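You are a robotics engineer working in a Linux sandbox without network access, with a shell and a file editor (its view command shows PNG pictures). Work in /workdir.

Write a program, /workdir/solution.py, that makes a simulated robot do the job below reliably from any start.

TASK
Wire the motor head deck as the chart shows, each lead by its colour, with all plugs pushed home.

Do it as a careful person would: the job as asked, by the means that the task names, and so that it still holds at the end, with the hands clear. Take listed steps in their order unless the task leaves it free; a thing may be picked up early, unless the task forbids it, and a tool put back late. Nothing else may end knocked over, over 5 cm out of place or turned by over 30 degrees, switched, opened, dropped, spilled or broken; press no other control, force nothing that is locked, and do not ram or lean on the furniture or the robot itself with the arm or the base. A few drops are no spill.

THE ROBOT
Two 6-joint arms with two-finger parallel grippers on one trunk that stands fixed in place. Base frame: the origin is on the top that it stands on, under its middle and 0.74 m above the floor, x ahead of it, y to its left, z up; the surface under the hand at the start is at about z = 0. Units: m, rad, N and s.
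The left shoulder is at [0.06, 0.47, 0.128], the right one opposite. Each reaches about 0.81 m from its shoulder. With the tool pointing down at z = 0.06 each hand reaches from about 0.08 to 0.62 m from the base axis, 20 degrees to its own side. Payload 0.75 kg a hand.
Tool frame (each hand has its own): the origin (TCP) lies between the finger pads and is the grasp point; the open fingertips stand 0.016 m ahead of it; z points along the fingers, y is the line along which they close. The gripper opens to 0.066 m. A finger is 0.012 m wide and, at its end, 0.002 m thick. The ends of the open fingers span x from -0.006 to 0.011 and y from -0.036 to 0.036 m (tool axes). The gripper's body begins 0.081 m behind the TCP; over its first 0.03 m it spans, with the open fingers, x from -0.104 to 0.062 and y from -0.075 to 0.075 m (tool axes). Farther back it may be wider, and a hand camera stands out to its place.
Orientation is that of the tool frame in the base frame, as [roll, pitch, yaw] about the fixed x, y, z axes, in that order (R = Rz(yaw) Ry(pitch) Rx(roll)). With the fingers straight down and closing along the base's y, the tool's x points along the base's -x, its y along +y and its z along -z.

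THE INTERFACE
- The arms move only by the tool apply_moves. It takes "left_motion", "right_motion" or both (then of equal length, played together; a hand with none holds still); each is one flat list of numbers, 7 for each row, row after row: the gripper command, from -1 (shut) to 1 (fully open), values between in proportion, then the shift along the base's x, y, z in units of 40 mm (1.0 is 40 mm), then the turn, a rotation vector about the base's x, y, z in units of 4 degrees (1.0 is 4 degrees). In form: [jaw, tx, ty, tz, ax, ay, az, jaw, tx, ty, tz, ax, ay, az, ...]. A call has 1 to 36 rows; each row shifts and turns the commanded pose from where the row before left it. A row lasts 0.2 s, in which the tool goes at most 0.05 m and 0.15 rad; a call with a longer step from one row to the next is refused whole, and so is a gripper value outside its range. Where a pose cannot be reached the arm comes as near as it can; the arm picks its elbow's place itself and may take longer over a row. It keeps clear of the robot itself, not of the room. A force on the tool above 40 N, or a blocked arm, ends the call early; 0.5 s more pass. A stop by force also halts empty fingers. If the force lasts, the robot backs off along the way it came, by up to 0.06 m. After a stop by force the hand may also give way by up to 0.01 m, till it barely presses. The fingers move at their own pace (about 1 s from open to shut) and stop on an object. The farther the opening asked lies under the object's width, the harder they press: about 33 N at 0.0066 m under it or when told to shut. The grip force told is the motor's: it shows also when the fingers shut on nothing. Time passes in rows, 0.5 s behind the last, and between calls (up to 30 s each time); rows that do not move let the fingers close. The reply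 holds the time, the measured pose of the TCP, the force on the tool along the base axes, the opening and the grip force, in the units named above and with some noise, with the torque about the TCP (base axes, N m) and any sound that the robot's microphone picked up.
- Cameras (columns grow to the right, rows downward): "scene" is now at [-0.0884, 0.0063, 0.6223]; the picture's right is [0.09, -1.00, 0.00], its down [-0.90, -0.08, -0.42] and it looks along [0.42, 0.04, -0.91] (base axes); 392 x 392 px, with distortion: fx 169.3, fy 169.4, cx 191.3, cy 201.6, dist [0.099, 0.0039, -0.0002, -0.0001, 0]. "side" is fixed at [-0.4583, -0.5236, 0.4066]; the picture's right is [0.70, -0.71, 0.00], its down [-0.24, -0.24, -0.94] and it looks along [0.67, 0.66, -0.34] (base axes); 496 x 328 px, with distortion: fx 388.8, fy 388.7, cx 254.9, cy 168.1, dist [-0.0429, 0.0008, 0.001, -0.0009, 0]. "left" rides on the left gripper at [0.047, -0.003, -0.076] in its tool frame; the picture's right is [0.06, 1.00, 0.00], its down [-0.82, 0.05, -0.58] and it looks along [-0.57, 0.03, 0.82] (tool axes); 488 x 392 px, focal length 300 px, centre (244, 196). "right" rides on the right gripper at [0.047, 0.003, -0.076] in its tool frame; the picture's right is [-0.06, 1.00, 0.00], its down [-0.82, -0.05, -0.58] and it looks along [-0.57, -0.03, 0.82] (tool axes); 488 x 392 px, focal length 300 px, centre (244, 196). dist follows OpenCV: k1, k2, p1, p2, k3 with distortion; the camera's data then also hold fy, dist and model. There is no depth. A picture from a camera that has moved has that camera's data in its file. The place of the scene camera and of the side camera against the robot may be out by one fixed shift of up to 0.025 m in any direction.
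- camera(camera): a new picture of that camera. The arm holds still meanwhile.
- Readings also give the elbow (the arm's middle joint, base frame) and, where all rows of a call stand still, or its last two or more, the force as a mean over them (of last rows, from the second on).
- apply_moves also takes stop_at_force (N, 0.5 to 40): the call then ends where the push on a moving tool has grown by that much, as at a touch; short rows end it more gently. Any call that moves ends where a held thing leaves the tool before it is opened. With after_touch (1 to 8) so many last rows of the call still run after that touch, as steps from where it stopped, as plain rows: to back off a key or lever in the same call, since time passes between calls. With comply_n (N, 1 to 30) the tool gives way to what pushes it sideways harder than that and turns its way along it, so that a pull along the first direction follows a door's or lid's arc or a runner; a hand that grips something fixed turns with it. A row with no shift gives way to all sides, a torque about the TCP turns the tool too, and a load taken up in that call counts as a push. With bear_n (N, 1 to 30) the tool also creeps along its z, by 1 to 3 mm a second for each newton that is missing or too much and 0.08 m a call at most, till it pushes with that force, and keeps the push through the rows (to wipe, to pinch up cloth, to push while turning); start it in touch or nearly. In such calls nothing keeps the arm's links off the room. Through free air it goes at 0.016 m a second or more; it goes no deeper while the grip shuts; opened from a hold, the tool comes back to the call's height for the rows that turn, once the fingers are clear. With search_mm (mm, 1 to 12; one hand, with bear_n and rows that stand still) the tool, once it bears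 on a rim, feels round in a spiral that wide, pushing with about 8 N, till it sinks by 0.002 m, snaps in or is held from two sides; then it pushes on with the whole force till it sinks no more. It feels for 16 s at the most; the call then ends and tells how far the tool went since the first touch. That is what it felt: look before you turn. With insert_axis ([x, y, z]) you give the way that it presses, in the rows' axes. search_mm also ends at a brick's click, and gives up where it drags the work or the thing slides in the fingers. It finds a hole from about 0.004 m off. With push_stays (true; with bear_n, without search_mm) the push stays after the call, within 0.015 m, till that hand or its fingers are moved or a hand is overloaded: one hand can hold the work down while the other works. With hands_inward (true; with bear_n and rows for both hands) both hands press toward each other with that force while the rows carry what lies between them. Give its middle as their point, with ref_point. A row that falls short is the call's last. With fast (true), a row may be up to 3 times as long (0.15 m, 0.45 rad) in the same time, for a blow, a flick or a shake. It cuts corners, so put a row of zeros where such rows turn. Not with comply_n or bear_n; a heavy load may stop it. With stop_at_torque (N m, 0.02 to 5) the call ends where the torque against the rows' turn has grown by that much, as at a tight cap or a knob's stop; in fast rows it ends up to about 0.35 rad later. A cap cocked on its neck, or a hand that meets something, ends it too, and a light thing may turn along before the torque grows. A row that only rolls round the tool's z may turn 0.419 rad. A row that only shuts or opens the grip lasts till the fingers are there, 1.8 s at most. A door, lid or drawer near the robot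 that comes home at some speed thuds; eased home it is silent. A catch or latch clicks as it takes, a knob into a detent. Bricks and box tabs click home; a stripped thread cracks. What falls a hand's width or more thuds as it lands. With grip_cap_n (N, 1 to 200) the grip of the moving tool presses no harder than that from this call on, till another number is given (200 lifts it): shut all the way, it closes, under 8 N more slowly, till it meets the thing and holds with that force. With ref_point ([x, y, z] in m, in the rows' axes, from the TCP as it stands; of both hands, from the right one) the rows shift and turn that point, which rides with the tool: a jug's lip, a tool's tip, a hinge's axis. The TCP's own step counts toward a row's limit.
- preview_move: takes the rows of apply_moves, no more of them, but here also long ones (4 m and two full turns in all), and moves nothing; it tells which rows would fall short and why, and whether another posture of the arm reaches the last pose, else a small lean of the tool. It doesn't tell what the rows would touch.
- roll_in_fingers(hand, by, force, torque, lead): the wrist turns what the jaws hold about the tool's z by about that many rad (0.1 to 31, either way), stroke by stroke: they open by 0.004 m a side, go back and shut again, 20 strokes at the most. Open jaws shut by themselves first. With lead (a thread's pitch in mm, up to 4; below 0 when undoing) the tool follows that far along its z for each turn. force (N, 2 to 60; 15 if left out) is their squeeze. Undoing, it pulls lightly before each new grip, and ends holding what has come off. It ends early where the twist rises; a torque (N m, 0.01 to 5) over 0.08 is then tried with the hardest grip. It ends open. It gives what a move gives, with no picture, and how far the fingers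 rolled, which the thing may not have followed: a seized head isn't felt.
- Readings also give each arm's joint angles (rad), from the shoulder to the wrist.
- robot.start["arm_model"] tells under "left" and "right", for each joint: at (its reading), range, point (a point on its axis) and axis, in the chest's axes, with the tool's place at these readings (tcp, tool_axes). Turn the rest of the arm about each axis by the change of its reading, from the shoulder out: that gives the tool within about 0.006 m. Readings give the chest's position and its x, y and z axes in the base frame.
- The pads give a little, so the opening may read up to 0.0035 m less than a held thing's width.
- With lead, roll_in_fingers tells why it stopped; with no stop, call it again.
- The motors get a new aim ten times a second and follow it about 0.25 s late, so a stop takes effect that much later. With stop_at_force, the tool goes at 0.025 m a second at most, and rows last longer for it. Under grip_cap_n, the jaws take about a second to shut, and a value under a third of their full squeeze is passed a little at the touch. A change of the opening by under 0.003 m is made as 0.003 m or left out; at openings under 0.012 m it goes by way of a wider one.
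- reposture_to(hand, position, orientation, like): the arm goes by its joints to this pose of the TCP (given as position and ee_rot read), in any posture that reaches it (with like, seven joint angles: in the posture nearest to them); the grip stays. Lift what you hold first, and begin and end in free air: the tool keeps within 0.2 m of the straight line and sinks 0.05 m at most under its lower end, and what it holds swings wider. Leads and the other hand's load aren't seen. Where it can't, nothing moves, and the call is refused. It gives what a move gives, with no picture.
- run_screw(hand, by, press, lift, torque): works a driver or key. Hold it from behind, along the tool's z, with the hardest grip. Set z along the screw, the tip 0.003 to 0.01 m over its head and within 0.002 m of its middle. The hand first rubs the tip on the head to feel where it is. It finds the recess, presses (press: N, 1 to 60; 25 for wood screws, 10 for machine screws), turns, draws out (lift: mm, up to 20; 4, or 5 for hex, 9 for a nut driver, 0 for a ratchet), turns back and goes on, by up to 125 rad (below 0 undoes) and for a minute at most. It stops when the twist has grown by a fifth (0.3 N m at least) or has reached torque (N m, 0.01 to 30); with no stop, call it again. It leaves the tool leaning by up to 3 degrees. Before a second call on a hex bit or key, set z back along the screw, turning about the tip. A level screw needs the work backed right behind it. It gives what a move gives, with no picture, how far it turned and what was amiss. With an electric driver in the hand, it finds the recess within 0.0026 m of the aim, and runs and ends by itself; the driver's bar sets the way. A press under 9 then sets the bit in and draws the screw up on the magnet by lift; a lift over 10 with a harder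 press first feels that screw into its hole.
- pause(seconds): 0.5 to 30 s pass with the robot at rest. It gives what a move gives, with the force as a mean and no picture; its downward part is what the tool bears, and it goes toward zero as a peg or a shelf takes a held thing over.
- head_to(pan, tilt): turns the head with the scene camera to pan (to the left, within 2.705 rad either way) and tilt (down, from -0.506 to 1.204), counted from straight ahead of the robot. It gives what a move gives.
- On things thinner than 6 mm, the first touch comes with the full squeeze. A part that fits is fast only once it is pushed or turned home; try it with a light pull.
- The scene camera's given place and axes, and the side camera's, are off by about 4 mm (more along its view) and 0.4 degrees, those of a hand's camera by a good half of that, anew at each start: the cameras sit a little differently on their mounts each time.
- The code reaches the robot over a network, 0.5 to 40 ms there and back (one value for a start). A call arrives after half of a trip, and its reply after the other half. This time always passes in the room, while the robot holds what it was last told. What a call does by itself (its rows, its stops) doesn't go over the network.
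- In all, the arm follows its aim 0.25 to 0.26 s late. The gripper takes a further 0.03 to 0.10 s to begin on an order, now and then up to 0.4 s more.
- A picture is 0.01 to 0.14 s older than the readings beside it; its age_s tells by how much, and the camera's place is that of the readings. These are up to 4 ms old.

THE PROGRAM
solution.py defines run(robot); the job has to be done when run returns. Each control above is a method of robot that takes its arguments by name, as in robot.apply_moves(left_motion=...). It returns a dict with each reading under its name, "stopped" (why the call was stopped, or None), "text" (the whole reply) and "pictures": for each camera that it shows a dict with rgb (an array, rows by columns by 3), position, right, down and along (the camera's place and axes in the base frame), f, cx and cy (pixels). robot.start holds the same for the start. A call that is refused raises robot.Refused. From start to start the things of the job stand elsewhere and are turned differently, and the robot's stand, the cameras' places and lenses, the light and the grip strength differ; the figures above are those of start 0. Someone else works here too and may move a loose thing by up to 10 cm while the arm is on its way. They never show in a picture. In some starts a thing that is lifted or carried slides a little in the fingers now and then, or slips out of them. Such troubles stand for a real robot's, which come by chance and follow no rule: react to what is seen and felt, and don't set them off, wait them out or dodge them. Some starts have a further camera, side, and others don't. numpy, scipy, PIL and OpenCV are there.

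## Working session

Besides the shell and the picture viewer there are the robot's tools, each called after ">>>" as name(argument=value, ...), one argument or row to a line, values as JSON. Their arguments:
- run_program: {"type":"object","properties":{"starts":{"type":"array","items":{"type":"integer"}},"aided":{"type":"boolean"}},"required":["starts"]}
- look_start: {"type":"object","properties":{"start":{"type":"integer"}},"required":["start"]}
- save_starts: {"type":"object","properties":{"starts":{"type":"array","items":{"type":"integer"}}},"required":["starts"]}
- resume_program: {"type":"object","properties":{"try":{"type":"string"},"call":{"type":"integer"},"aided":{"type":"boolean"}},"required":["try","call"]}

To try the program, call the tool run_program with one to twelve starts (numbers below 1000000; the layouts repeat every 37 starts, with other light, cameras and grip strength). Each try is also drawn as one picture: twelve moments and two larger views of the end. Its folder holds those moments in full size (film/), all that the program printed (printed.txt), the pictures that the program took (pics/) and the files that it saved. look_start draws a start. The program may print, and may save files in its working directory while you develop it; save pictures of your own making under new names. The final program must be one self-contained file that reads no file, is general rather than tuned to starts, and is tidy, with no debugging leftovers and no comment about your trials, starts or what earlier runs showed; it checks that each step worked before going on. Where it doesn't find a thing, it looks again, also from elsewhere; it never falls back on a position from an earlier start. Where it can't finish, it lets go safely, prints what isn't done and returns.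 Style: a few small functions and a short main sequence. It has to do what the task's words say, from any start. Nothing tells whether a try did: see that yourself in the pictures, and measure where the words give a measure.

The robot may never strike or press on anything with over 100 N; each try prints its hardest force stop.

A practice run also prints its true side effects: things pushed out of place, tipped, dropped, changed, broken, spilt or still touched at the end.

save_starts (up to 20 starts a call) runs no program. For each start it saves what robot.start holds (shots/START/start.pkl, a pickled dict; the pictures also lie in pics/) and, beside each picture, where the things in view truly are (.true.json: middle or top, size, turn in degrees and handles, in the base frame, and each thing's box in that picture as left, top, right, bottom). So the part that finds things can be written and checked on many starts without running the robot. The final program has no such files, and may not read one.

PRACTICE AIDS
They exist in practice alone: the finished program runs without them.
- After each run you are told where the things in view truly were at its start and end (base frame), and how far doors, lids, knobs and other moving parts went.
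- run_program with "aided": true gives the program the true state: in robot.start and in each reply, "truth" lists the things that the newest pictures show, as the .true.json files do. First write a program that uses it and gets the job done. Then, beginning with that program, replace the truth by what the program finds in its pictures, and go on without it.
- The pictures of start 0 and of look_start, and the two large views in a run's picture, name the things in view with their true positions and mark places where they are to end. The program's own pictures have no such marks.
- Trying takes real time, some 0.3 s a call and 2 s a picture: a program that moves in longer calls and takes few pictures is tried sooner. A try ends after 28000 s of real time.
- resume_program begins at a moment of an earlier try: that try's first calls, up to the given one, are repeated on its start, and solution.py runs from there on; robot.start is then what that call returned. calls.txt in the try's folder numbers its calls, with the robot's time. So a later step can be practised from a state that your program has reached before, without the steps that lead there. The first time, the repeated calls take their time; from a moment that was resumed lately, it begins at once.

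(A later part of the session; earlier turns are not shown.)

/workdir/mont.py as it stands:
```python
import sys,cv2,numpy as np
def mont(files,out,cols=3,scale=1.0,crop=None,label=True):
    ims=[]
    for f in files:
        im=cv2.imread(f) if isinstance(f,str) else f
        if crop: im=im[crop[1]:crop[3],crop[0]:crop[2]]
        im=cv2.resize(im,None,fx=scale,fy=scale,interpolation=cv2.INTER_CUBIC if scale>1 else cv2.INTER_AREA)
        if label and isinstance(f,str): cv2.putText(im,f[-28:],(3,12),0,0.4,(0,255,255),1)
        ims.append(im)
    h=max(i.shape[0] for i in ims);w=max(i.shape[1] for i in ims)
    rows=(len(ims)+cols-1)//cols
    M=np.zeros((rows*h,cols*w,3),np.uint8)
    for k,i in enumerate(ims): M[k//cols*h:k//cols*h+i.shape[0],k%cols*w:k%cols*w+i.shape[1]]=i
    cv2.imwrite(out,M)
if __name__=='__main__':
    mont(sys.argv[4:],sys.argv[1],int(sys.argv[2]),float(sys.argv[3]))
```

>>> run_program(
  starts=[0],
  aided=true,
)

```text
start 0: the program ran to its end; ended at 35 s after 42 calls; force stops 0; side effects: wd blue a is still touched; picture: runs/009_start0/film.png
truly, at the start (base frame, m): brown lead middle [0.376, 0.249, 0.002]; brown bullet plug middle [0.283, 0.264, 0.006], turned -101.0 degrees; brown bullet plug middle [0.297, 0.227, 0.006], turned -101.0 degrees; black lead middle [0.302, -0.116, 0.009]; black bullet plug middle [0.207, -0.13, 0.006], turned -76.0 degrees; black bullet plug middle [0.234, -0.158, 0.006], turned -76.0 degrees; blue lead middle [0.183, 0.203, 0.01]; blue bullet plug middle [0.082, 0.234, 0.006], turned -105.0 degrees; blue bullet plug middle [0.093, 0.196, 0.006], turned -105.0 degrees; green lead middle [0.286, 0.391, 0.002]; green bullet plug middle [0.204, 0.445, 0.006], turned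 -114.0 degrees; green bullet plug middle [0.208, 0.406, 0.006], turned -114.0 degrees; red lead middle [0.19, -0.198, 0.002]; red bullet plug middle [0.089, -0.157, 0.006], turned -103.0 degrees; red bullet plug middle [0.1, -0.195, 0.006], turned -103.0 degrees; white lead middle [0.148, -0.273, 0.002]
truly, at the end (base frame, m): brown lead middle [0.376, 0.249, 0.002]; brown bullet plug middle [0.283, 0.264, 0.006], turned -101.0 degrees; brown bullet plug middle [0.297, 0.227, 0.006], turned -101.0 degrees; black lead middle [0.302, -0.116, 0.009]; black bullet plug middle [0.207, -0.13, 0.006], turned -76.0 degrees; black bullet plug middle [0.234, -0.158, 0.006], turned -76.0 degrees; blue lead middle [0.217, 0.16, 0.051]; blue bullet plug middle [0.197, 0.121, 0.071], turned 179.0 degrees; blue bullet plug middle [0.11, 0.19, 0.007], turned -1.0 degrees; green lead middle [0.286, 0.391, 0.002]; green bullet plug middle [0.204, 0.445, 0.006], turned -114.0 degrees; green bullet plug middle [0.208, 0.406, 0.006], turned -114.0 degrees; red lead middle [0.19, -0.198, 0.002]; red bullet plug middle [0.089, -0.157, 0.006], turned -103.0 degrees; red bullet plug middle [0.1, -0.195, 0.006], turned -103.0 degrees; white lead middle [0.148, -0.273, 0.002]
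t=1.3  r [ 252.3 -199.5  221.7] F [1.7, 2.5, 1.7] w 0.0659  
t=3.2  l [203.  198.7 204.2] F [1.9, -2.0, 1.1] w 0.0659  
t=5.2  l [102.3 229.9  52.7] F [-0.5, 0.0, 1.4] w 0.0259  
t=6.0  l [101.1 231.4  44.7] F [-1.0, 2.5, 0.5] w 0.0259  
t=6.7  l [104.6 225.   23.6] F [0.1, 0.9, 0.9] w 0.0259  
t=7.5  l [103.8 226.8  18.6] F [0.5, -0.3, 1.2] w 0.0259  
t=8.2  l [103.6 227.7  17.3] F [2.7, 0.2, 8.2] w 0.0259  
t=10.1 grip l [102.7 227.3  17.1] F [1.1, -0.6, 6.8] w 0.0097  
   truth [0.082, 0.234, 0.006] -105.0 90
t=11.1  l [ 99.9 232.1  58.5] F [0.2, -0.3, -1.9] w 0.0097  
t=14.7  l [201.4 225.8  73.7] F [-0.3, -1.0, 1.7] w 0.0097  
t=15.8  l [201.  230.2  50.5] F [0.3, -0.9, 1.7] w 0.0104  
   truth [0.199, 0.224, 0.029] -180.0 6
t=17.1 touch l [199.9 230.3  44.9] F [-0.5, -0.8, -1.8] w 0.0104 stopped in row 4 (left hand): the force on the tool changed by as much as was asked; the c 
   truth [0.198, 0.225, 0.024] -180.0 10
t=18.1 drag l [200.9 233.9  44.6] F [1.6, -1.7, -0.9] w 0.0104  
   truth [0.199, 0.229, 0.024] -180.0 10
t=19.1 drag l [200.8 238.7  44.9] F [-0.6, -2.4, 1.2] w 0.0104  
   truth [0.199, 0.234, 0.024] -180.0 9
t=20.0 drag l [201.9 243.4  44.9] F [0.0, -2.4, 3.7] w 0.0104  
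   truth [0.2, 0.238, 0.024] -180.0 8
t=21.0 drag l [201.8 246.8  44.5] F [-0.4, -1.7, 5.9] w 0.0104  
   truth [0.2, 0.24, 0.024] 180.0 4
t=22.0 drag l [201.9 252.4  43.7] F [-1.3, -1.2, 6.6] w 0.0108  
   truth [0.2, 0.244, 0.024] 180.0 5
t=22.9 drag l [201.9 257.5  41.6] F [-1.9, -0.6, 7.3] w 0.0108  
   truth [0.2, 0.248, 0.023] 179.0 14
t=23.9 drag l [202.  263.5  38.5] F [-0.6, -1.7, 4.3] w 0.0108  
   truth [0.2, 0.252, 0.022] 179.0 25
t=25.1  l [196.6 265.2  64.3] F [-0.1, -1.0, -2.4] w 0.0097  
   truth [0.195, 0.253, 0.048] 179.0 25
t=26.4  l [202.8 204.2 117.1] F [-0.5, 1.9, -0.9] w 0.0097  
t=27.2  l [200.  201.1 118.8] F [-0.4, 1.6, -1.8] w 0.0097  
   truth [0.198, 0.196, 0.099] 179.0 1
off [ 0.0017 -0.0051 -0.0438] [0.0175 0.0017 0.0405]
[0.202  0.121  0.0446]
t=28.4  l [200.6 126.2 108.1] F [-0.1, 2.2, -0.2] w 0.0097  
t=29.1  l [201.7 123.9 109.3] F [-0.4, 1.7, 0.1] w 0.0097  
t=31.6  r [122.5  33.7 113.8] F [-0.2, -4.0, -0.4] w 0.0659  
t=32.6  l [202.8 124.5  97.7] F [-0.5, 0.2, 2.0] w 0.0097  
t=33.5  l [199.5 125.6  92.2] F [0.3, 0.4, 0.0] w 0.0097  
t=34.4  l [199.2 125.7  92.1] F [-0.2, 0.3, -0.1] w 0.0097  
   truth [0.197, 0.121, 0.071] 179.0 1
```

```bash
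cd /workdir; R=$(ls -d runs/* | tail -1); echo $R; head -14 $R/printed.txt; tail -1 $R/calls.txt; python3 mont.py tmp/a.png 4 1 $(ls $R/pics/*.png | sed -n 5,7p)  $(ls $R/pics/*.png | tail -n 5)
```

```text
runs/009_start0
t=1.3  r [ 252.3 -199.5  221.7] F [1.7, 2.5, 1.7] w 0.0659  
t=3.2  l [203.  198.7 204.2] F [1.9, -2.0, 1.1] w 0.0659  
t=5.2  l [102.3 229.9  52.7] F [-0.5, 0.0, 1.4] w 0.0259  
t=6.0  l [101.1 231.4  44.7] F [-1.0, 2.5, 0.5] w 0.0259  
t=6.7  l [104.6 225.   23.6] F [0.1, 0.9, 0.9] w 0.0259  
t=7.5  l [103.8 226.8  18.6] F [0.5, -0.3, 1.2] w 0.0259  
t=8.2  l [103.6 227.7  17.3] F [2.7, 0.2, 8.2] w 0.0259  
t=10.1 grip l [102.7 227.3  17.1] F [1.1, -0.6, 6.8] w 0.0097  
   truth [0.082, 0.234, 0.006] -105.0 90
t=11.1  l [ 99.9 232.1  58.5] F [0.2, -0.3, -1.9] w 0.0097  
t=14.7  l [201.4 225.8  73.7] F [-0.3, -1.0, 1.7] w 0.0097  
t=15.8  l [201.  230.2  50.5] F [0.3, -0.9, 1.7] w 0.0104  
   truth [0.199, 0.224, 0.029] -180.0 6
t=17.1 touch l [199.9 230.3  44.9] F [-0.5, -0.8, -1.8] w 0.0104 stopped in row 4 (left hand): the force on the tool changed by as much as was asked; the c 
42 34.5 s camera
```

View /workdir/tmp/a.png

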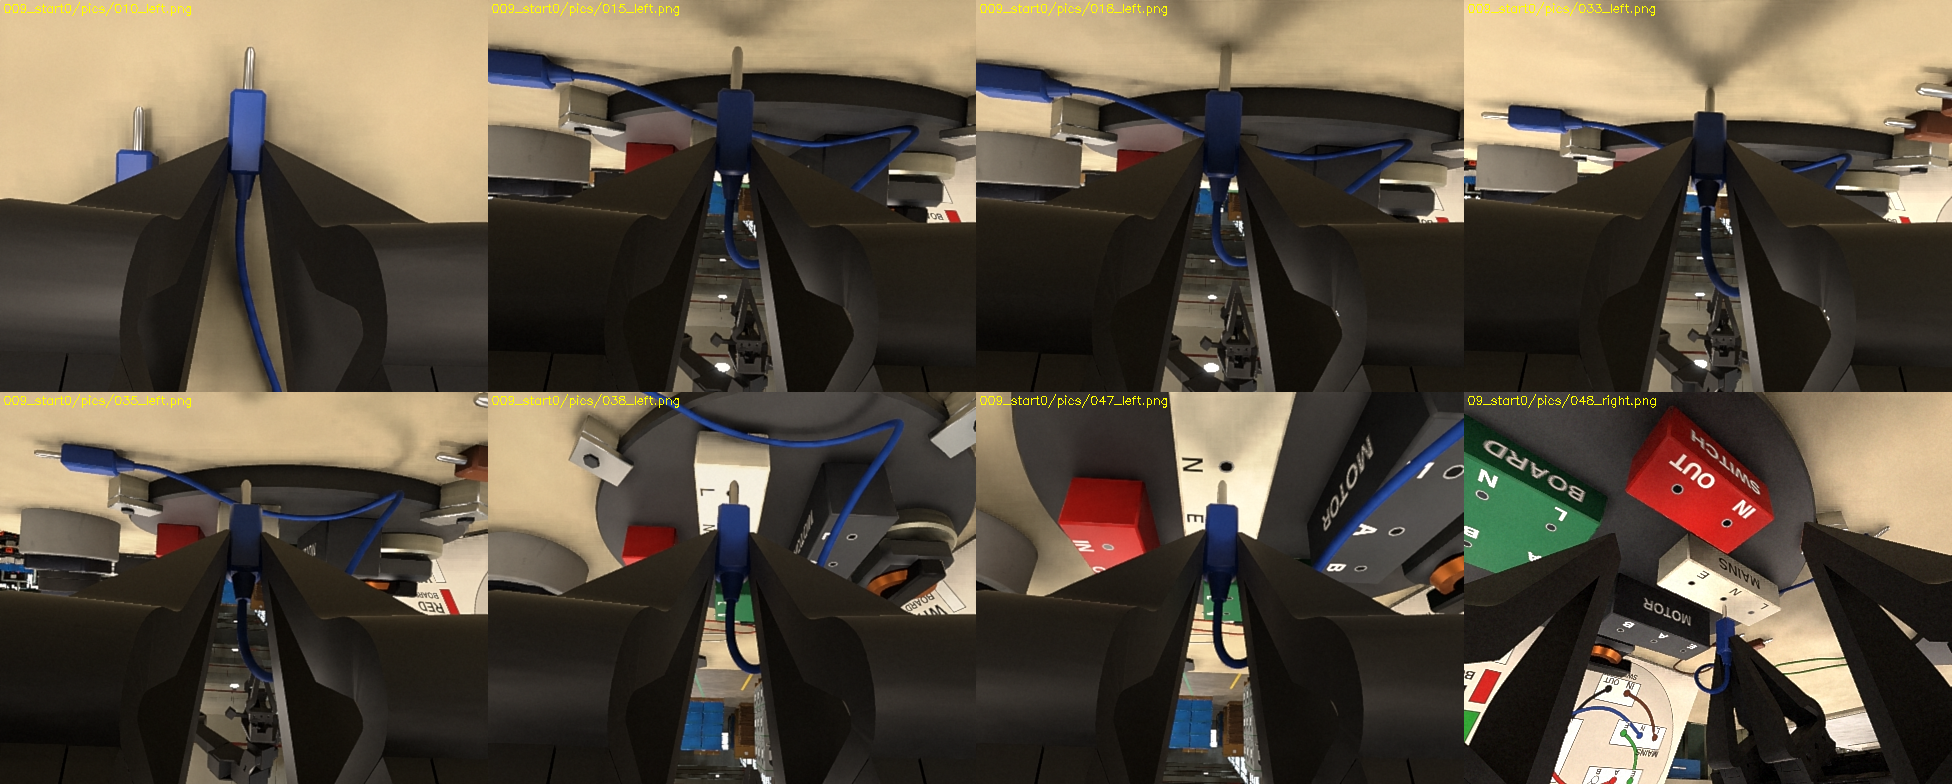

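```bash
cd /workdir; ls; ls dev runs tmp; cat dev/base1.py dev/kin0.py dev/base2.py
```

```text
dev
mont.py
pics
runs
shots
solution.py
start0
tmp
dev:
ba0.py
ba1.py
base0.py
base1.py
base2.py
deck0.py
e1.py
e2.py
e3.py
e4.py
e5.py
e6.py
e7.py
fit1.py
kin0.py
t2.py
t_track.py

runs:
003_start0
004_start0
005_start0
006_start0
007_start0
008_start0
009_start0

tmp:
a.png
b.png
views0.pkl
views1.pkl
import numpy as np, cv2, pickle, time
from scipy.spatial.transform import Rotation as Rot
np.set_printoptions(precision=4, suppress=True, linewidth=160)
def unit(v):
    v=np.asarray(v,float); return v/np.linalg.norm(v)
def toolR(yaw, lean):
    R0=np.array([[1,0,0],[0,-1,0],[0,0,-1.]])
    return Rot.from_euler('z',yaw,degrees=True).as_matrix()@R0@Rot.from_euler('y',lean,degrees=True).as_matrix()
class Bot:
    def __init__(s,robot):
        s.r=robot; s.last=robot.start; s.log=[]; s.truth=robot.start.get('truth')
        s.jaw={h:(1. if s.last[h+'_gripper_width']>.06 else -1. if s.last[h+'_grip_force']>3 else s.last[h+'_gripper_width']/0.033-1) for h in('left','right')}
    def pose(s,h):
        return np.array(s.last[h+'_position'],float),Rot.from_euler('xyz',s.last[h+'_ee_rot']).as_matrix()
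    def raw(s,h,rows,tag='',**kw):
        s.last=s.r.apply_moves(**{h+'_motion':[float(x) for r in rows for x in r]},**kw); s.report(h,tag); return s.last
    def row(s,h,dp=(0,0,0),dr=(0,0,0)):
        return [s.jaw[h]]+list(np.array(dp)/0.04)+list(np.array(dr)/4)
    def rel(s,h,dp=(0,0,0),dr=(0,0,0),step=0.03,hold=0,tag='',n=None,**kw):
        dp=np.array(dp,float);dr=np.array(dr,float)
        n=n or max(1,int(np.ceil(np.linalg.norm(dp)/step)),int(np.ceil(np.linalg.norm(dr)/7.5)))
        return s.raw(h,[s.row(h,dp/n,dr/n)]*n+[s.row(h)]*hold,tag,**kw)
    def go(s,h,p,R,it=1,**kw):
        for i in range(it):
            p0,R0=s.pose(h)
            s.rel(h,np.array(p)-p0,Rot.from_matrix(R@R0.T).as_rotvec(degrees=True),**kw)
        return s.last
    def grip(s,h,w,hold=1,**kw):
        s.jaw[h]=float(np.clip(w/0.033-1,-1,1)); s.rel(h,hold=hold,tag='grip',**kw)
    def report(s,h,tag):
        p,R=s.pose(h); L=s.last
        extra={k:v for k,v in L.items() if not k.startswith(('left_','right_','chest','head','left joints','right joints')) and k not in('text','t','truth','pictures','stopped')}
        print('t=%.1f'%L['t'],tag,h[0],(p*1e3).round(1),'rpy',np.degrees(L[h+'_ee_rot']).round(1),'F',L[h+'_ft_force'],'w',L[h+'_gripper_width'],L[h+'_grip_force'],L['stopped'] or '',extra or '')
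        s.log.append(dict(tag=tag,cam=None,last={k:v for k,v in L.items() if k!='pictures'}))
    def pic(s,c,tag=''):
        r=s.r.camera(camera=c); s.truth=r.get('truth')
        s.log.append(dict(tag=tag,cam=c,reply=r,last={k:v for k,v in s.last.items() if k!='pictures'}))
        return r['pictures'][c]
    def plugs(s,col):
        t=s.truth['things'] if isinstance(s.truth,dict) else s.truth
        return [x for x in t if x['name']==col+' bullet plug']
    def tell(s,col):
        print('   truth',[(x['centre'],x.get('yaw'),x.get('tilt')) for x in s.plugs(col)])
    def save(s):
        pickle.dump(s.log,open('log.pkl','wb'))
def plugaxis(x):
    hd=np.radians(x['yaw']-90); t=np.radians(x['tilt'])
    return np.array([np.sin(t)*np.cos(hd),np.sin(t)*np.sin(hd),-np.cos(t)])
def held(b,h,col):
    p=b.pose(h)[0]
    x=min(b.plugs(col),key=lambda x:np.linalg.norm(np.array(x['centre'])-p))
    d=plugaxis(x); return np.array(x['centre'])+0.024*d,d
def servo(b,h,col,goal,dg=(0,0,-1),it=3,cam='side'):
    for i in range(it):
        b.pic(cam); tip,d=held(b,h,col); p,R=b.pose(h)
        print('   tip',(tip*1e3).round(1),d.round(3))
        ax=np.cross(d,unit(dg)); Q=Rot.from_rotvec(ax).as_matrix()
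        if i==it-1: break
        b.go(h,np.array(goal)-Q@(tip-p),Q@R,hold=1)
import numpy as np
from scipy.spatial.transform import Rotation as Rot
def rx(a): c,s=np.cos(a),np.sin(a); return np.array([[1,0,0],[0,c,-s],[0,s,c]])
def ry(a): c,s=np.cos(a),np.sin(a); return np.array([[c,0,s],[0,1,0],[-s,0,c]])
def rz(a): c,s=np.cos(a),np.sin(a); return np.array([[c,-s,0],[s,c,0],[0,0,1]])
T0=np.array([[0,0,1],[0,1,0],[-1,0,0.]])
def chain(q,sg):
    q=np.array(q); 
    if len(q)==7: q=q[[0,1,3,4,5,6]]
    R=np.eye(3); p=np.array([.06,.47*sg,.128]); pts=[];axs=[]
    for ax,f,a,off in (([0,0,-sg],rz,-sg*q[0],(0,0,0)),([0,1,0],ry,q[1],(.05955,0,.3)),([0,1,0],ry,q[2]-np.pi/2,(.2,0,0)),([-sg,0,0],rx,-sg*q[3],(.1,0,0)),([0,1,0],ry,q[4],(.1047,0,0)),([-sg,0,0],rx,-sg*q[5],(.095,0,0))):
        pts.append(p);axs.append(R@ax); R=R@f(a); p=p+R@off
    return p,R@T0,np.array(pts),np.array(axs)
def ik(p,R,sg,near):
    w=p-R[:,2]*.1997-[.06,.47*sg,.128]
    a=np.arctan2(w[1],w[0]); r=np.hypot(w[0],w[1]); d=np.hypot(r,w[2]); U=np.hypot(.05955,.3)
    el=np.arctan2(w[2],r)
    q2=np.pi/2-el-np.arccos(np.clip((U*U+d*d-.09)/(2*U*d),-1,1))-np.arctan2(.05955,.3)
    pitch=-el+np.arccos(np.clip((.09+d*d-U*U)/(.6*d),-1,1))
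    M=(rz(a)@ry(pitch)).T@R@T0.T
    best=None
    for s in(1,-1):
        q5=s*np.arccos(np.clip(M[0,0],-1,1)); q4=np.arctan2(s*M[1,0],-s*M[2,0]); q6=np.arctan2(s*M[0,1],s*M[0,2])
        q=np.array([-sg*a,q2,pitch-q2+np.pi/2,-sg*q4,q5,-sg*q6])
        q[[3,5]]=near[[3,5]]+(q[[3,5]]-near[[3,5]]+np.pi)%(2*np.pi)-np.pi
        if best is None or abs(q-near).sum()<abs(best-near).sum(): best=q
    return best
CAL0={1:(np.radians([-1.27,-0.44,0.46,3.05,-0.44,3.76]),np.radians([-.26,-.09,-.11]),np.array([.3,-2.4,-.5])/1e3),
     -1:(np.radians([-1.74,-0.95,0.19,4.29,-0.43,-7.5]),np.radians([.04,.1,.05]),np.array([-2.4,-.3,-5.6])/1e3)}
SG={'left':1,'right':-1}
class CBot(Bot):
    def q(s,h):
        p,R=s.pose(h); return ik(p,R,SG[h],np.array(s.last[h+'_joint angles'])[[0,1,3,4,5,6]])
    def true(s,h):
        return chain(s.q(h)+CAL0[SG[h]][0],SG[h])[:2]
    def goto(s,h,p,R,it=1,**kw):
        q=ik(np.array(p,float),R,SG[h],s.q(h))-CAL0[SG[h]][0]
        return s.go(h,*chain(q,SG[h])[:2],it=it,**kw)
    def report(s,h,tag):
        p,R=s.true(h); L=s.last
        extra={k:v for k,v in L.items() if not k.startswith(('left_','right_','chest','head','left joints','right joints','stopped')) and k not in('text','t','truth','pictures')}
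        print('t=%.1f'%L['t'],tag,h[0],(p*1e3).round(1),'F',L[h+'_ft_force'],'w',L[h+'_gripper_width'],(L['stopped'] or '')[:90],extra or '')
        s.log.append(dict(tag=tag,cam=None,last={k:v for k,v in L.items() if k!='pictures'}))
    def tell(s,col,h='left'):
        x=min(s.plugs(col),key=lambda x:np.linalg.norm(np.array(x['centre'])-s.true(h)[0]))
        print('   truth',x['centre'],x.get('yaw'),x.get('tilt')); return x
def deckpt(x,y,z): return np.array([0.2438,0.0492,0.0067])+rz(0.0039)@np.array([x,y,z])*0.9948e-3
```

```bash
cd /workdir; cat dev/e7.py; cat runs/009_start0/printed.txt | tail -60; cat runs/009_start0/calls.txt | tail -15; ls runs/009_start0/pics
```

```text
def run(robot):
    b=CBot(robot); h='left'
    b.goto('right',[0.25,-0.2,0.22],toolR(180,0))
    b.goto(h,[0.2,0.2,0.2],toolR(180,0))
    d=np.array([np.cos(np.radians(165)),np.sin(np.radians(165)),0])
    tip=np.array([0.082,0.2335,0])+0.020*d
    R=toolR(165,30); pad=np.array([0.002,0,0.011])
    g=tip-d*0.035+[0,0,0.008]
    b.jaw[h]=-0.2
    b.goto(h,g-R@pad+[0,0,0.03],R,it=2)
    b.goto(h,g-R@pad+[0,0,0.003],R,it=2)
    b.goto(h,g-R@pad,R,it=1)
    b.grip(h,0,hold=4)
    b.pic(h); b.tell('blue')
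    b.rel(h,[0,0,0.05])
    R=toolR(90,-55)
    b.goto(h,[0.2,0.23,0.07],R,it=1)
    b.goto(h,[0.2,0.23,0.05],R,it=1,grip_cap_n=6,hold=2)
    b.pic(h); b.tell('blue')
    b.rel(h,[0,0,-0.03],n=10,stop_at_force=4,tag='touch')
    b.pic(h); b.tell('blue')
    for i in range(7):
        b.rel(h,[0,0.005,-0.0015],n=2,tag='drag')
        b.pic(h); x=b.tell('blue')
        if x['tilt']>18 and i>1: break
    b.rel(h,[0,0,0.03],grip_cap_n=200,hold=2)
    b.pic(h); x=b.tell('blue')
    lean=55-x['tilt']
    R=toolR(90,-lean)
    b.goto(h,[0.2,0.2,0.12],R,it=2)
    b.pic(h); x=b.tell('blue')
    off=np.array(x['centre'])+[0.0037,0,-0.024]-b.true(h)[0]; print('off',off, R.T@off)
    S=deckpt(-41.7,72.3,38.1); print(S)
    b.goto(h,S-off+[0,0,0.02],R,it=2)
    b.goto('right',[0.12,0.04,0.12],toolR(225,-20))
    b.goto(h,S-off+[0,0,0.004],R,it=3,hold=1)
    b.pic(h); x=b.tell('blue'); b.pic('right')
    b.save()
t=1.3  r [ 252.3 -199.5  221.7] F [1.7, 2.5, 1.7] w 0.0659  
t=3.2  l [203.  198.7 204.2] F [1.9, -2.0, 1.1] w 0.0659  
t=5.2  l [102.3 229.9  52.7] F [-0.5, 0.0, 1.4] w 0.0259  
t=6.0  l [101.1 231.4  44.7] F [-1.0, 2.5, 0.5] w 0.0259  
t=6.7  l [104.6 225.   23.6] F [0.1, 0.9, 0.9] w 0.0259  
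t=7.5  l [103.8 226.8  18.6] F [0.5, -0.3, 1.2] w 0.0259  
t=8.2  l [103.6 227.7  17.3] F [2.7, 0.2, 8.2] w 0.0259  
t=10.1 grip l [102.7 227.3  17.1] F [1.1, -0.6, 6.8] w 0.0097  
   truth [0.082, 0.234, 0.006] -105.0 90
t=11.1  l [ 99.9 232.1  58.5] F [0.2, -0.3, -1.9] w 0.0097  
t=14.7  l [201.4 225.8  73.7] F [-0.3, -1.0, 1.7] w 0.0097  
t=15.8  l [201.  230.2  50.5] F [0.3, -0.9, 1.7] w 0.0104  
   truth [0.199, 0.224, 0.029] -180.0 6
t=17.1 touch l [199.9 230.3  44.9] F [-0.5, -0.8, -1.8] w 0.0104 stopped in row 4 (left hand): the force on the tool changed by as much as was asked; the c 
   truth [0.198, 0.225, 0.024] -180.0 10
t=18.1 drag l [200.9 233.9  44.6] F [1.6, -1.7, -0.9] w 0.0104  
   truth [0.199, 0.229, 0.024] -180.0 10
t=19.1 drag l [200.8 238.7  44.9] F [-0.6, -2.4, 1.2] w 0.0104  
   truth [0.199, 0.234, 0.024] -180.0 9
t=20.0 drag l [201.9 243.4  44.9] F [0.0, -2.4, 3.7] w 0.0104  
   truth [0.2, 0.238, 0.024] -180.0 8
t=21.0 drag l [201.8 246.8  44.5] F [-0.4, -1.7, 5.9] w 0.0104  
   truth [0.2, 0.24, 0.024] 180.0 4
t=22.0 drag l [201.9 252.4  43.7] F [-1.3, -1.2, 6.6] w 0.0108  
   truth [0.2, 0.244, 0.024] 180.0 5
t=22.9 drag l [201.9 257.5  41.6] F [-1.9, -0.6, 7.3] w 0.0108  
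   truth [0.2, 0.248, 0.023] 179.0 14
t=23.9 drag l [202.  263.5  38.5] F [-0.6, -1.7, 4.3] w 0.0108  
   truth [0.2, 0.252, 0.022] 179.0 25
t=25.1  l [196.6 265.2  64.3] F [-0.1, -1.0, -2.4] w 0.0097  
   truth [0.195, 0.253, 0.048] 179.0 25
t=26.4  l [202.8 204.2 117.1] F [-0.5, 1.9, -0.9] w 0.0097  
t=27.2  l [200.  201.1 118.8] F [-0.4, 1.6, -1.8] w 0.0097  
   truth [0.198, 0.196, 0.099] 179.0 1
off [ 0.0017 -0.0051 -0.0438] [0.0175 0.0017 0.0405]
[0.202  0.121  0.0446]
t=28.4  l [200.6 126.2 108.1] F [-0.1, 2.2, -0.2] w 0.0097  
t=29.1  l [201.7 123.9 109.3] F [-0.4, 1.7, 0.1] w 0.0097  
t=31.6  r [122.5  33.7 113.8] F [-0.2, -4.0, -0.4] w 0.0659  
t=32.6  l [202.8 124.5  97.7] F [-0.5, 0.2, 2.0] w 0.0097  
t=33.5  l [199.5 125.6  92.2] F [0.3, 0.4, 0.0] w 0.0097  
t=34.4  l [199.2 125.7  92.1] F [-0.2, 0.3, -0.1] w 0.0097  
   truth [0.197, 0.121, 0.071] 179.0 1
28 23.9 s apply_moves
29 23.9 s camera
30 25.1 s apply_moves
31 25.1 s camera
32 26.4 s apply_moves
33 27.2 s apply_moves
34 27.2 s camera
35 28.4 s apply_moves
36 29.1 s apply_moves
37 31.6 s apply_moves
38 32.6 s apply_moves
39 33.5 s apply_moves
40 34.4 s apply_moves
41 34.5 s camera
42 34.5 s camera
000_left.json
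000_left.png
000_right.json
000_right.png
000_scene.json
000_scene.png
000_side.json
000_side.png
010_left.json
010_left.png
015_left.json
015_left.png
018_left.json
018_left.png
020_left.json
020_left.png
022_left.json
022_left.png
024_left.json
024_left.png
026_left.json
026_left.png
028_left.json
028_left.png
031_left.json
031_left.png
033_left.json
033_left.png
035_left.json
035_left.png
038_left.json
038_left.png
047_left.json
047_left.png
048_right.json
048_right.png
```

```bash
cd /workdir; python3 mont.py tmp/a.png 2 1.6 runs/009_start0/pics/047_left.png runs/009_start0/pics/048_right.png runs/009_start0/pics/000_scene.png runs/009_start0/pics/000_left.png; cat mont.py; cat dev/deck0.py
```

```text
import sys,cv2,numpy as np
def mont(files,out,cols=3,scale=1.0,crop=None,label=True):
    ims=[]
    for f in files:
        im=cv2.imread(f) if isinstance(f,str) else f
        if crop: im=im[crop[1]:crop[3],crop[0]:crop[2]]
        im=cv2.resize(im,None,fx=scale,fy=scale,interpolation=cv2.INTER_CUBIC if scale>1 else cv2.INTER_AREA)
        if label and isinstance(f,str): cv2.putText(im,f[-28:],(3,12),0,0.4,(0,255,255),1)
        ims.append(im)
    h=max(i.shape[0] for i in ims);w=max(i.shape[1] for i in ims)
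    rows=(len(ims)+cols-1)//cols
    M=np.zeros((rows*h,cols*w,3),np.uint8)
    for k,i in enumerate(ims): M[k//cols*h:k//cols*h+i.shape[0],k%cols*w:k%cols*w+i.shape[1]]=i
    cv2.imwrite(out,M)
if __name__=='__main__':
    mont(sys.argv[4:],sys.argv[1],int(sys.argv[2]),float(sys.argv[3]))
import numpy as np, cv2, pickle
from scipy.spatial.transform import Rotation as Rot
np.set_printoptions(precision=4, suppress=True, linewidth=160)
# geometry in mm; block: x0,x1,y0,y1,z
G=dict(MA=[-40.4,-2.6,43.8,144,41],MO=[31,69,28,128,55.5],SW=[-100,-62,-13,59,44],BD=[-32,54,-85.5,-11.5,40.5],
       DISC=[12,20,145,12],SOCK=[0,0],LET=[14,7.5])
STROKES={'L':[[(-.3,.5),(-.3,-.45),(.35,-.45)]],'N':[[(-.35,-.5),(-.35,.5),(.35,-.5),(.35,.5)]],
 'E':[[(.33,.43),(-.28,.43),(-.28,-.43),(.33,-.43)],[(-.28,0),(.3,0)]],'A':[[(-.4,-.5),(0,.5),(.4,-.5)],[(-.25,-.2),(.25,-.2)]],
 'B':[[(.2,.43),(-.3,.43),(-.3,-.43),(.25,-.43)],[(-.3,.02),(.2,.02)]]}
def sockets(G):
    S={}
    for b,names,pitch in(('MA','LNE',32),('MO','EAB',32),('SW',['IN','OUT'],34),('BD','AB',34),('BD','LN',34)):
        x0,x1,y0,y1,z=G[b]
        for i,n in enumerate(names):
            dx=0 if b!='BD' else (23 if n in 'AB' else -23)
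            S[b+'_'+n]=np.array([(x0+x1)/2+dx,(y0+y1)/2-(i-(len(names)-1)/2)*pitch,z])
    return S
def model(G):
    """P, T(angent), channel, normal a, normal b"""
    out=[]
    def seg(a,b,ch,na,nb,n):
        a=np.array(a,float);b=np.array(b,float)
        for t in (np.arange(n)+.5)/n: out.append((a+(b-a)*t,(b-a)/np.linalg.norm(b-a),ch,na,nb))
    up=(0,0,1);zd=G['DISC'][3]
    for b,ch in(('SW',0),('BD',1),('MA',2)):
        x0,x1,y0,y1,z=G[b]
        c=[(x0,y0),(x1,y0),(x1,y1),(x0,y1)]; ns=[(0,-1,0),(1,0,0),(0,1,0),(-1,0,0)]
        for i in range(4):
            a,e=c[i],c[(i+1)%4]; n=(8,12)[i%2] if b!='BD' else 12
            seg((*a,z),(*e,z),ch,up,ns[i],n)
            seg((*e,zd),(*a,zd),ch,(0,0,-1),ns[i],n//2)
            seg((*e,z-2),(*e,zd+2),ch,ns[(i+1)%4],ns[i],4)
    cx,cy,r,z=G['DISC']
    for a in np.arange(90)*np.pi/45:
        n=np.array([np.cos(a),np.sin(a),0])
        out.append((np.array([cx,cy,z])+r*n,np.array([-n[1],n[0],0]),3,up,n))
    for k,s in sockets(G).items():
        dark=k[:2]=='MA'
        for a in np.arange(8)*np.pi/4:
            n=np.array([np.cos(a),np.sin(a),0])
            out.append((s+n*(2.2 if dark else 2.6),np.array([-n[1],n[0],0]),3 if dark else 4,up,(0,0,-1)))
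    P,T,ch,na,nb=[np.array([o[i] for o in out]) for i in range(5)]
    return P/1e3,T,ch,na.astype(float),nb.astype(float)
def proj(P,R,t,f=300.4):
    q=(P-t)@R
    return q[:,:2]/np.maximum(q[:,2:],1e-3)*f+[243.5,195.5]
def channels(rgb):
    a=rgb.astype('f4'); r,g,b=a[...,0],a[...,1],a[...,2]; l=(r+g+b)/3
    lg=np.log(l+25)
    return [(r-g)/(r+g+40)*2,(g-r)/(r+g+40)*3,lg*.8,-lg*.8,lg*1.5]
FINGERS=[np.array([(0,190),(146,128),(150,160),(70,392),(0,392)]),np.array([(488,190),(340,128),(334,160),(400,392),(488,392)])]
def visible(M,R,t,G):
    P,T,ch,na,nb=M; v=t-P
    fa=(na*v).sum(1)>0; fb=(nb*v).sum(1)>0
    ok=(fa!=fb)&((P-t)@R[:,2]>0.03)
    for b in('MA','MO','SW','BD','X'):
        x0,x1,y0,y1,z=G[b] if b!='X' else (65,140,15,90,70)
        lo=np.array([x0+1,y0+1,0])/1e3;hi=np.array([x1-1,y1-1,z-1])/1e3
        a=(lo-P)/v;c=(hi-P)/v
        ok&=~(np.maximum(np.minimum(a,c).max(1),0)<np.maximum(a,c).min(1))
    uv=proj(P,R,t); d=proj(P+T*1e-3,R,t)-uv; d/=np.linalg.norm(d,axis=1,keepdims=True)+1e-9
    n=np.c_[d[:,1],-d[:,0]]*np.where(fa,1,-1)[:,None]   # points inward
    return ok,uv,n
def samp(im,xy):
    return cv2.remap(im,xy[...,0].astype('f4'),xy[...,1].astype('f4'),cv2.INTER_LINEAR,borderMode=cv2.BORDER_REPLICATE)
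def free(mask,xy):
    return cv2.remap(mask,xy[...,0].astype('f4'),xy[...,1].astype('f4'),cv2.INTER_NEAREST,borderValue=0)
def coarse(C,mask,M,R,t,G):
    best=[]
    gr=[[cv2.Sobel(cv2.GaussianBlur(c,(0,0),2.5),-1,*o,scale=1/8)*6*mask for o in((1,0),(0,1))] for c in C[:4]]
    sh=np.array([(a,b) for a in range(-48,49,4) for b in range(-48,49,4)])
    for roll in(-6,-3,0,3,6):
      for dz in (-.01,0,.01):
        R1=R@Rot.from_euler('z',roll,degrees=True).as_matrix(); t1=t+R[:,2]*dz
        ok,uv,n=visible(M,R1,t1,G); s=np.zeros(len(sh))
        for c in range(4):
            k=ok&(M[2]==c)
            if not k.any(): continue
            xy=uv[k][:,None]+sh
            s+=(np.tanh((samp(gr[c][0],xy)*n[k,:1]+samp(gr[c][1],xy)*n[k,1:])*2)*free(mask,xy)).sum(0)
        i=s.argmax(); best.append((s[i],R1@Rot.from_rotvec([sh[i,1]/330,-sh[i,0]/330,0]).as_matrix(),t1))
    return sorted(best,key=lambda x:-x[0])
def match(Cs,mask,M,R,t,G,sig):
    ok,uv,n=visible(M,R,t,G)
    ok&=free(mask,uv[:,None])[:,0]>0
    if sig>2: ok&=M[2]!=4
    idx=np.nonzero(ok)[0]; s=np.arange(-3*sig-2,3*sig+2.01,.5)
    xy=uv[idx,None]+s[None,:,None]*n[idx,None]
    r=np.zeros(xy.shape[:2])
    for c in range(5):
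        k=M[2][idx]==c
        if not k.any(): continue
        p=samp(Cs[c],xy[k])
        if c<4: r[k,2:-2]=p[:,4:]-p[:,:-4]
        else: r[k,3:-3]=p[:,3:-3]-np.maximum(p[:,6:],p[:,:-6])
    r=np.clip(r,0,None)*free(mask,xy)
    peak=r.max(1,keepdims=True)
    w=np.minimum(r,peak)**4/(0.15**4+peak**4)*np.exp(-.5*(s/sig)**2)
    tot=w.sum(1)+1e-9; off=(w*s).sum(1)/tot
    return idx,uv[idx]+off[:,None]*n[idx],n[idx],tot/(tot+0.5)
def refine(Cs,mask,M,R,t,G,R0,t0):
    for sig in(6,4,4,3,2,2,1.5,1.5,1,1,1):
        idx,tg,n,w=match(Cs,mask,M,R,t,G,sig)
        P=M[0][idx]
        for it in range(2):
            e=((proj(P,R,t)-tg)*n).sum(1); J=np.zeros((len(e),6))
            for j in range(6):
                d=np.zeros(6);d[j]=1e-5
                J[:,j]=(((proj(P,Rot.from_rotvec(d[:3]).as_matrix()@R,t+d[3:])-tg)*n).sum(1)-e)/1e-5
            ww=w/(1+(e/sig*1.5)**2)/sig**2*2
            W=np.diag(1/np.array([.07]*3+[.012]*3)**2); x=np.r_[Rot.from_matrix(R@R0.T).as_rotvec(),t-t0]
            H=J.T@(J*ww[:,None])+W
            d=-np.linalg.solve(H,J.T@(e*ww)+W@x)
            R=Rot.from_rotvec(d[:3]).as_matrix()@R;t=t+d[3:]
    return R,t,(w/(1+e**2*2)).sum(),len(idx),H
def prep(rgb,mask=None):
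    C=channels(rgb)
    if mask is None:
        mask=np.ones(rgb.shape[:2],'f4'); cv2.fillPoly(mask,FINGERS,0); mask[:2]=0;mask[-2:]=0;mask[:,:2]=0;mask[:,-2:]=0
    return C,[cv2.GaussianBlur(c,(0,0),.7) for c in C],mask
def track(rgb,R0,t0,G,mask=None):
    M=model(G); C,Cs,mask=prep(rgb,mask)
    return max((refine(Cs,mask,M,R,t,G,R0,t0) for s,R,t in coarse(C,mask,M,R0,t0,G)[:3]),key=lambda r:r[2])
def draw(rgb,R,t,G,sc=1):
    M=model(G); ok,uv,n=visible(M,R,t,G); im=cv2.resize(rgb[...,::-1],None,fx=sc,fy=sc)
    for p,k in zip(uv[ok],n[ok]):
        p=(p+.5)*sc-.5
        if abs(p).max()<2000: cv2.line(im,tuple((p*16).astype(int)),tuple(((p+k*3)*16).astype(int)),(0,255,255),1,cv2.LINE_AA,4)
    return im
def camRT(p):
    R=np.array([p['right'],p['down'],p['along']]).T; u,s,v=np.linalg.svd(R)
    return u@v,np.array(p['position'])
```

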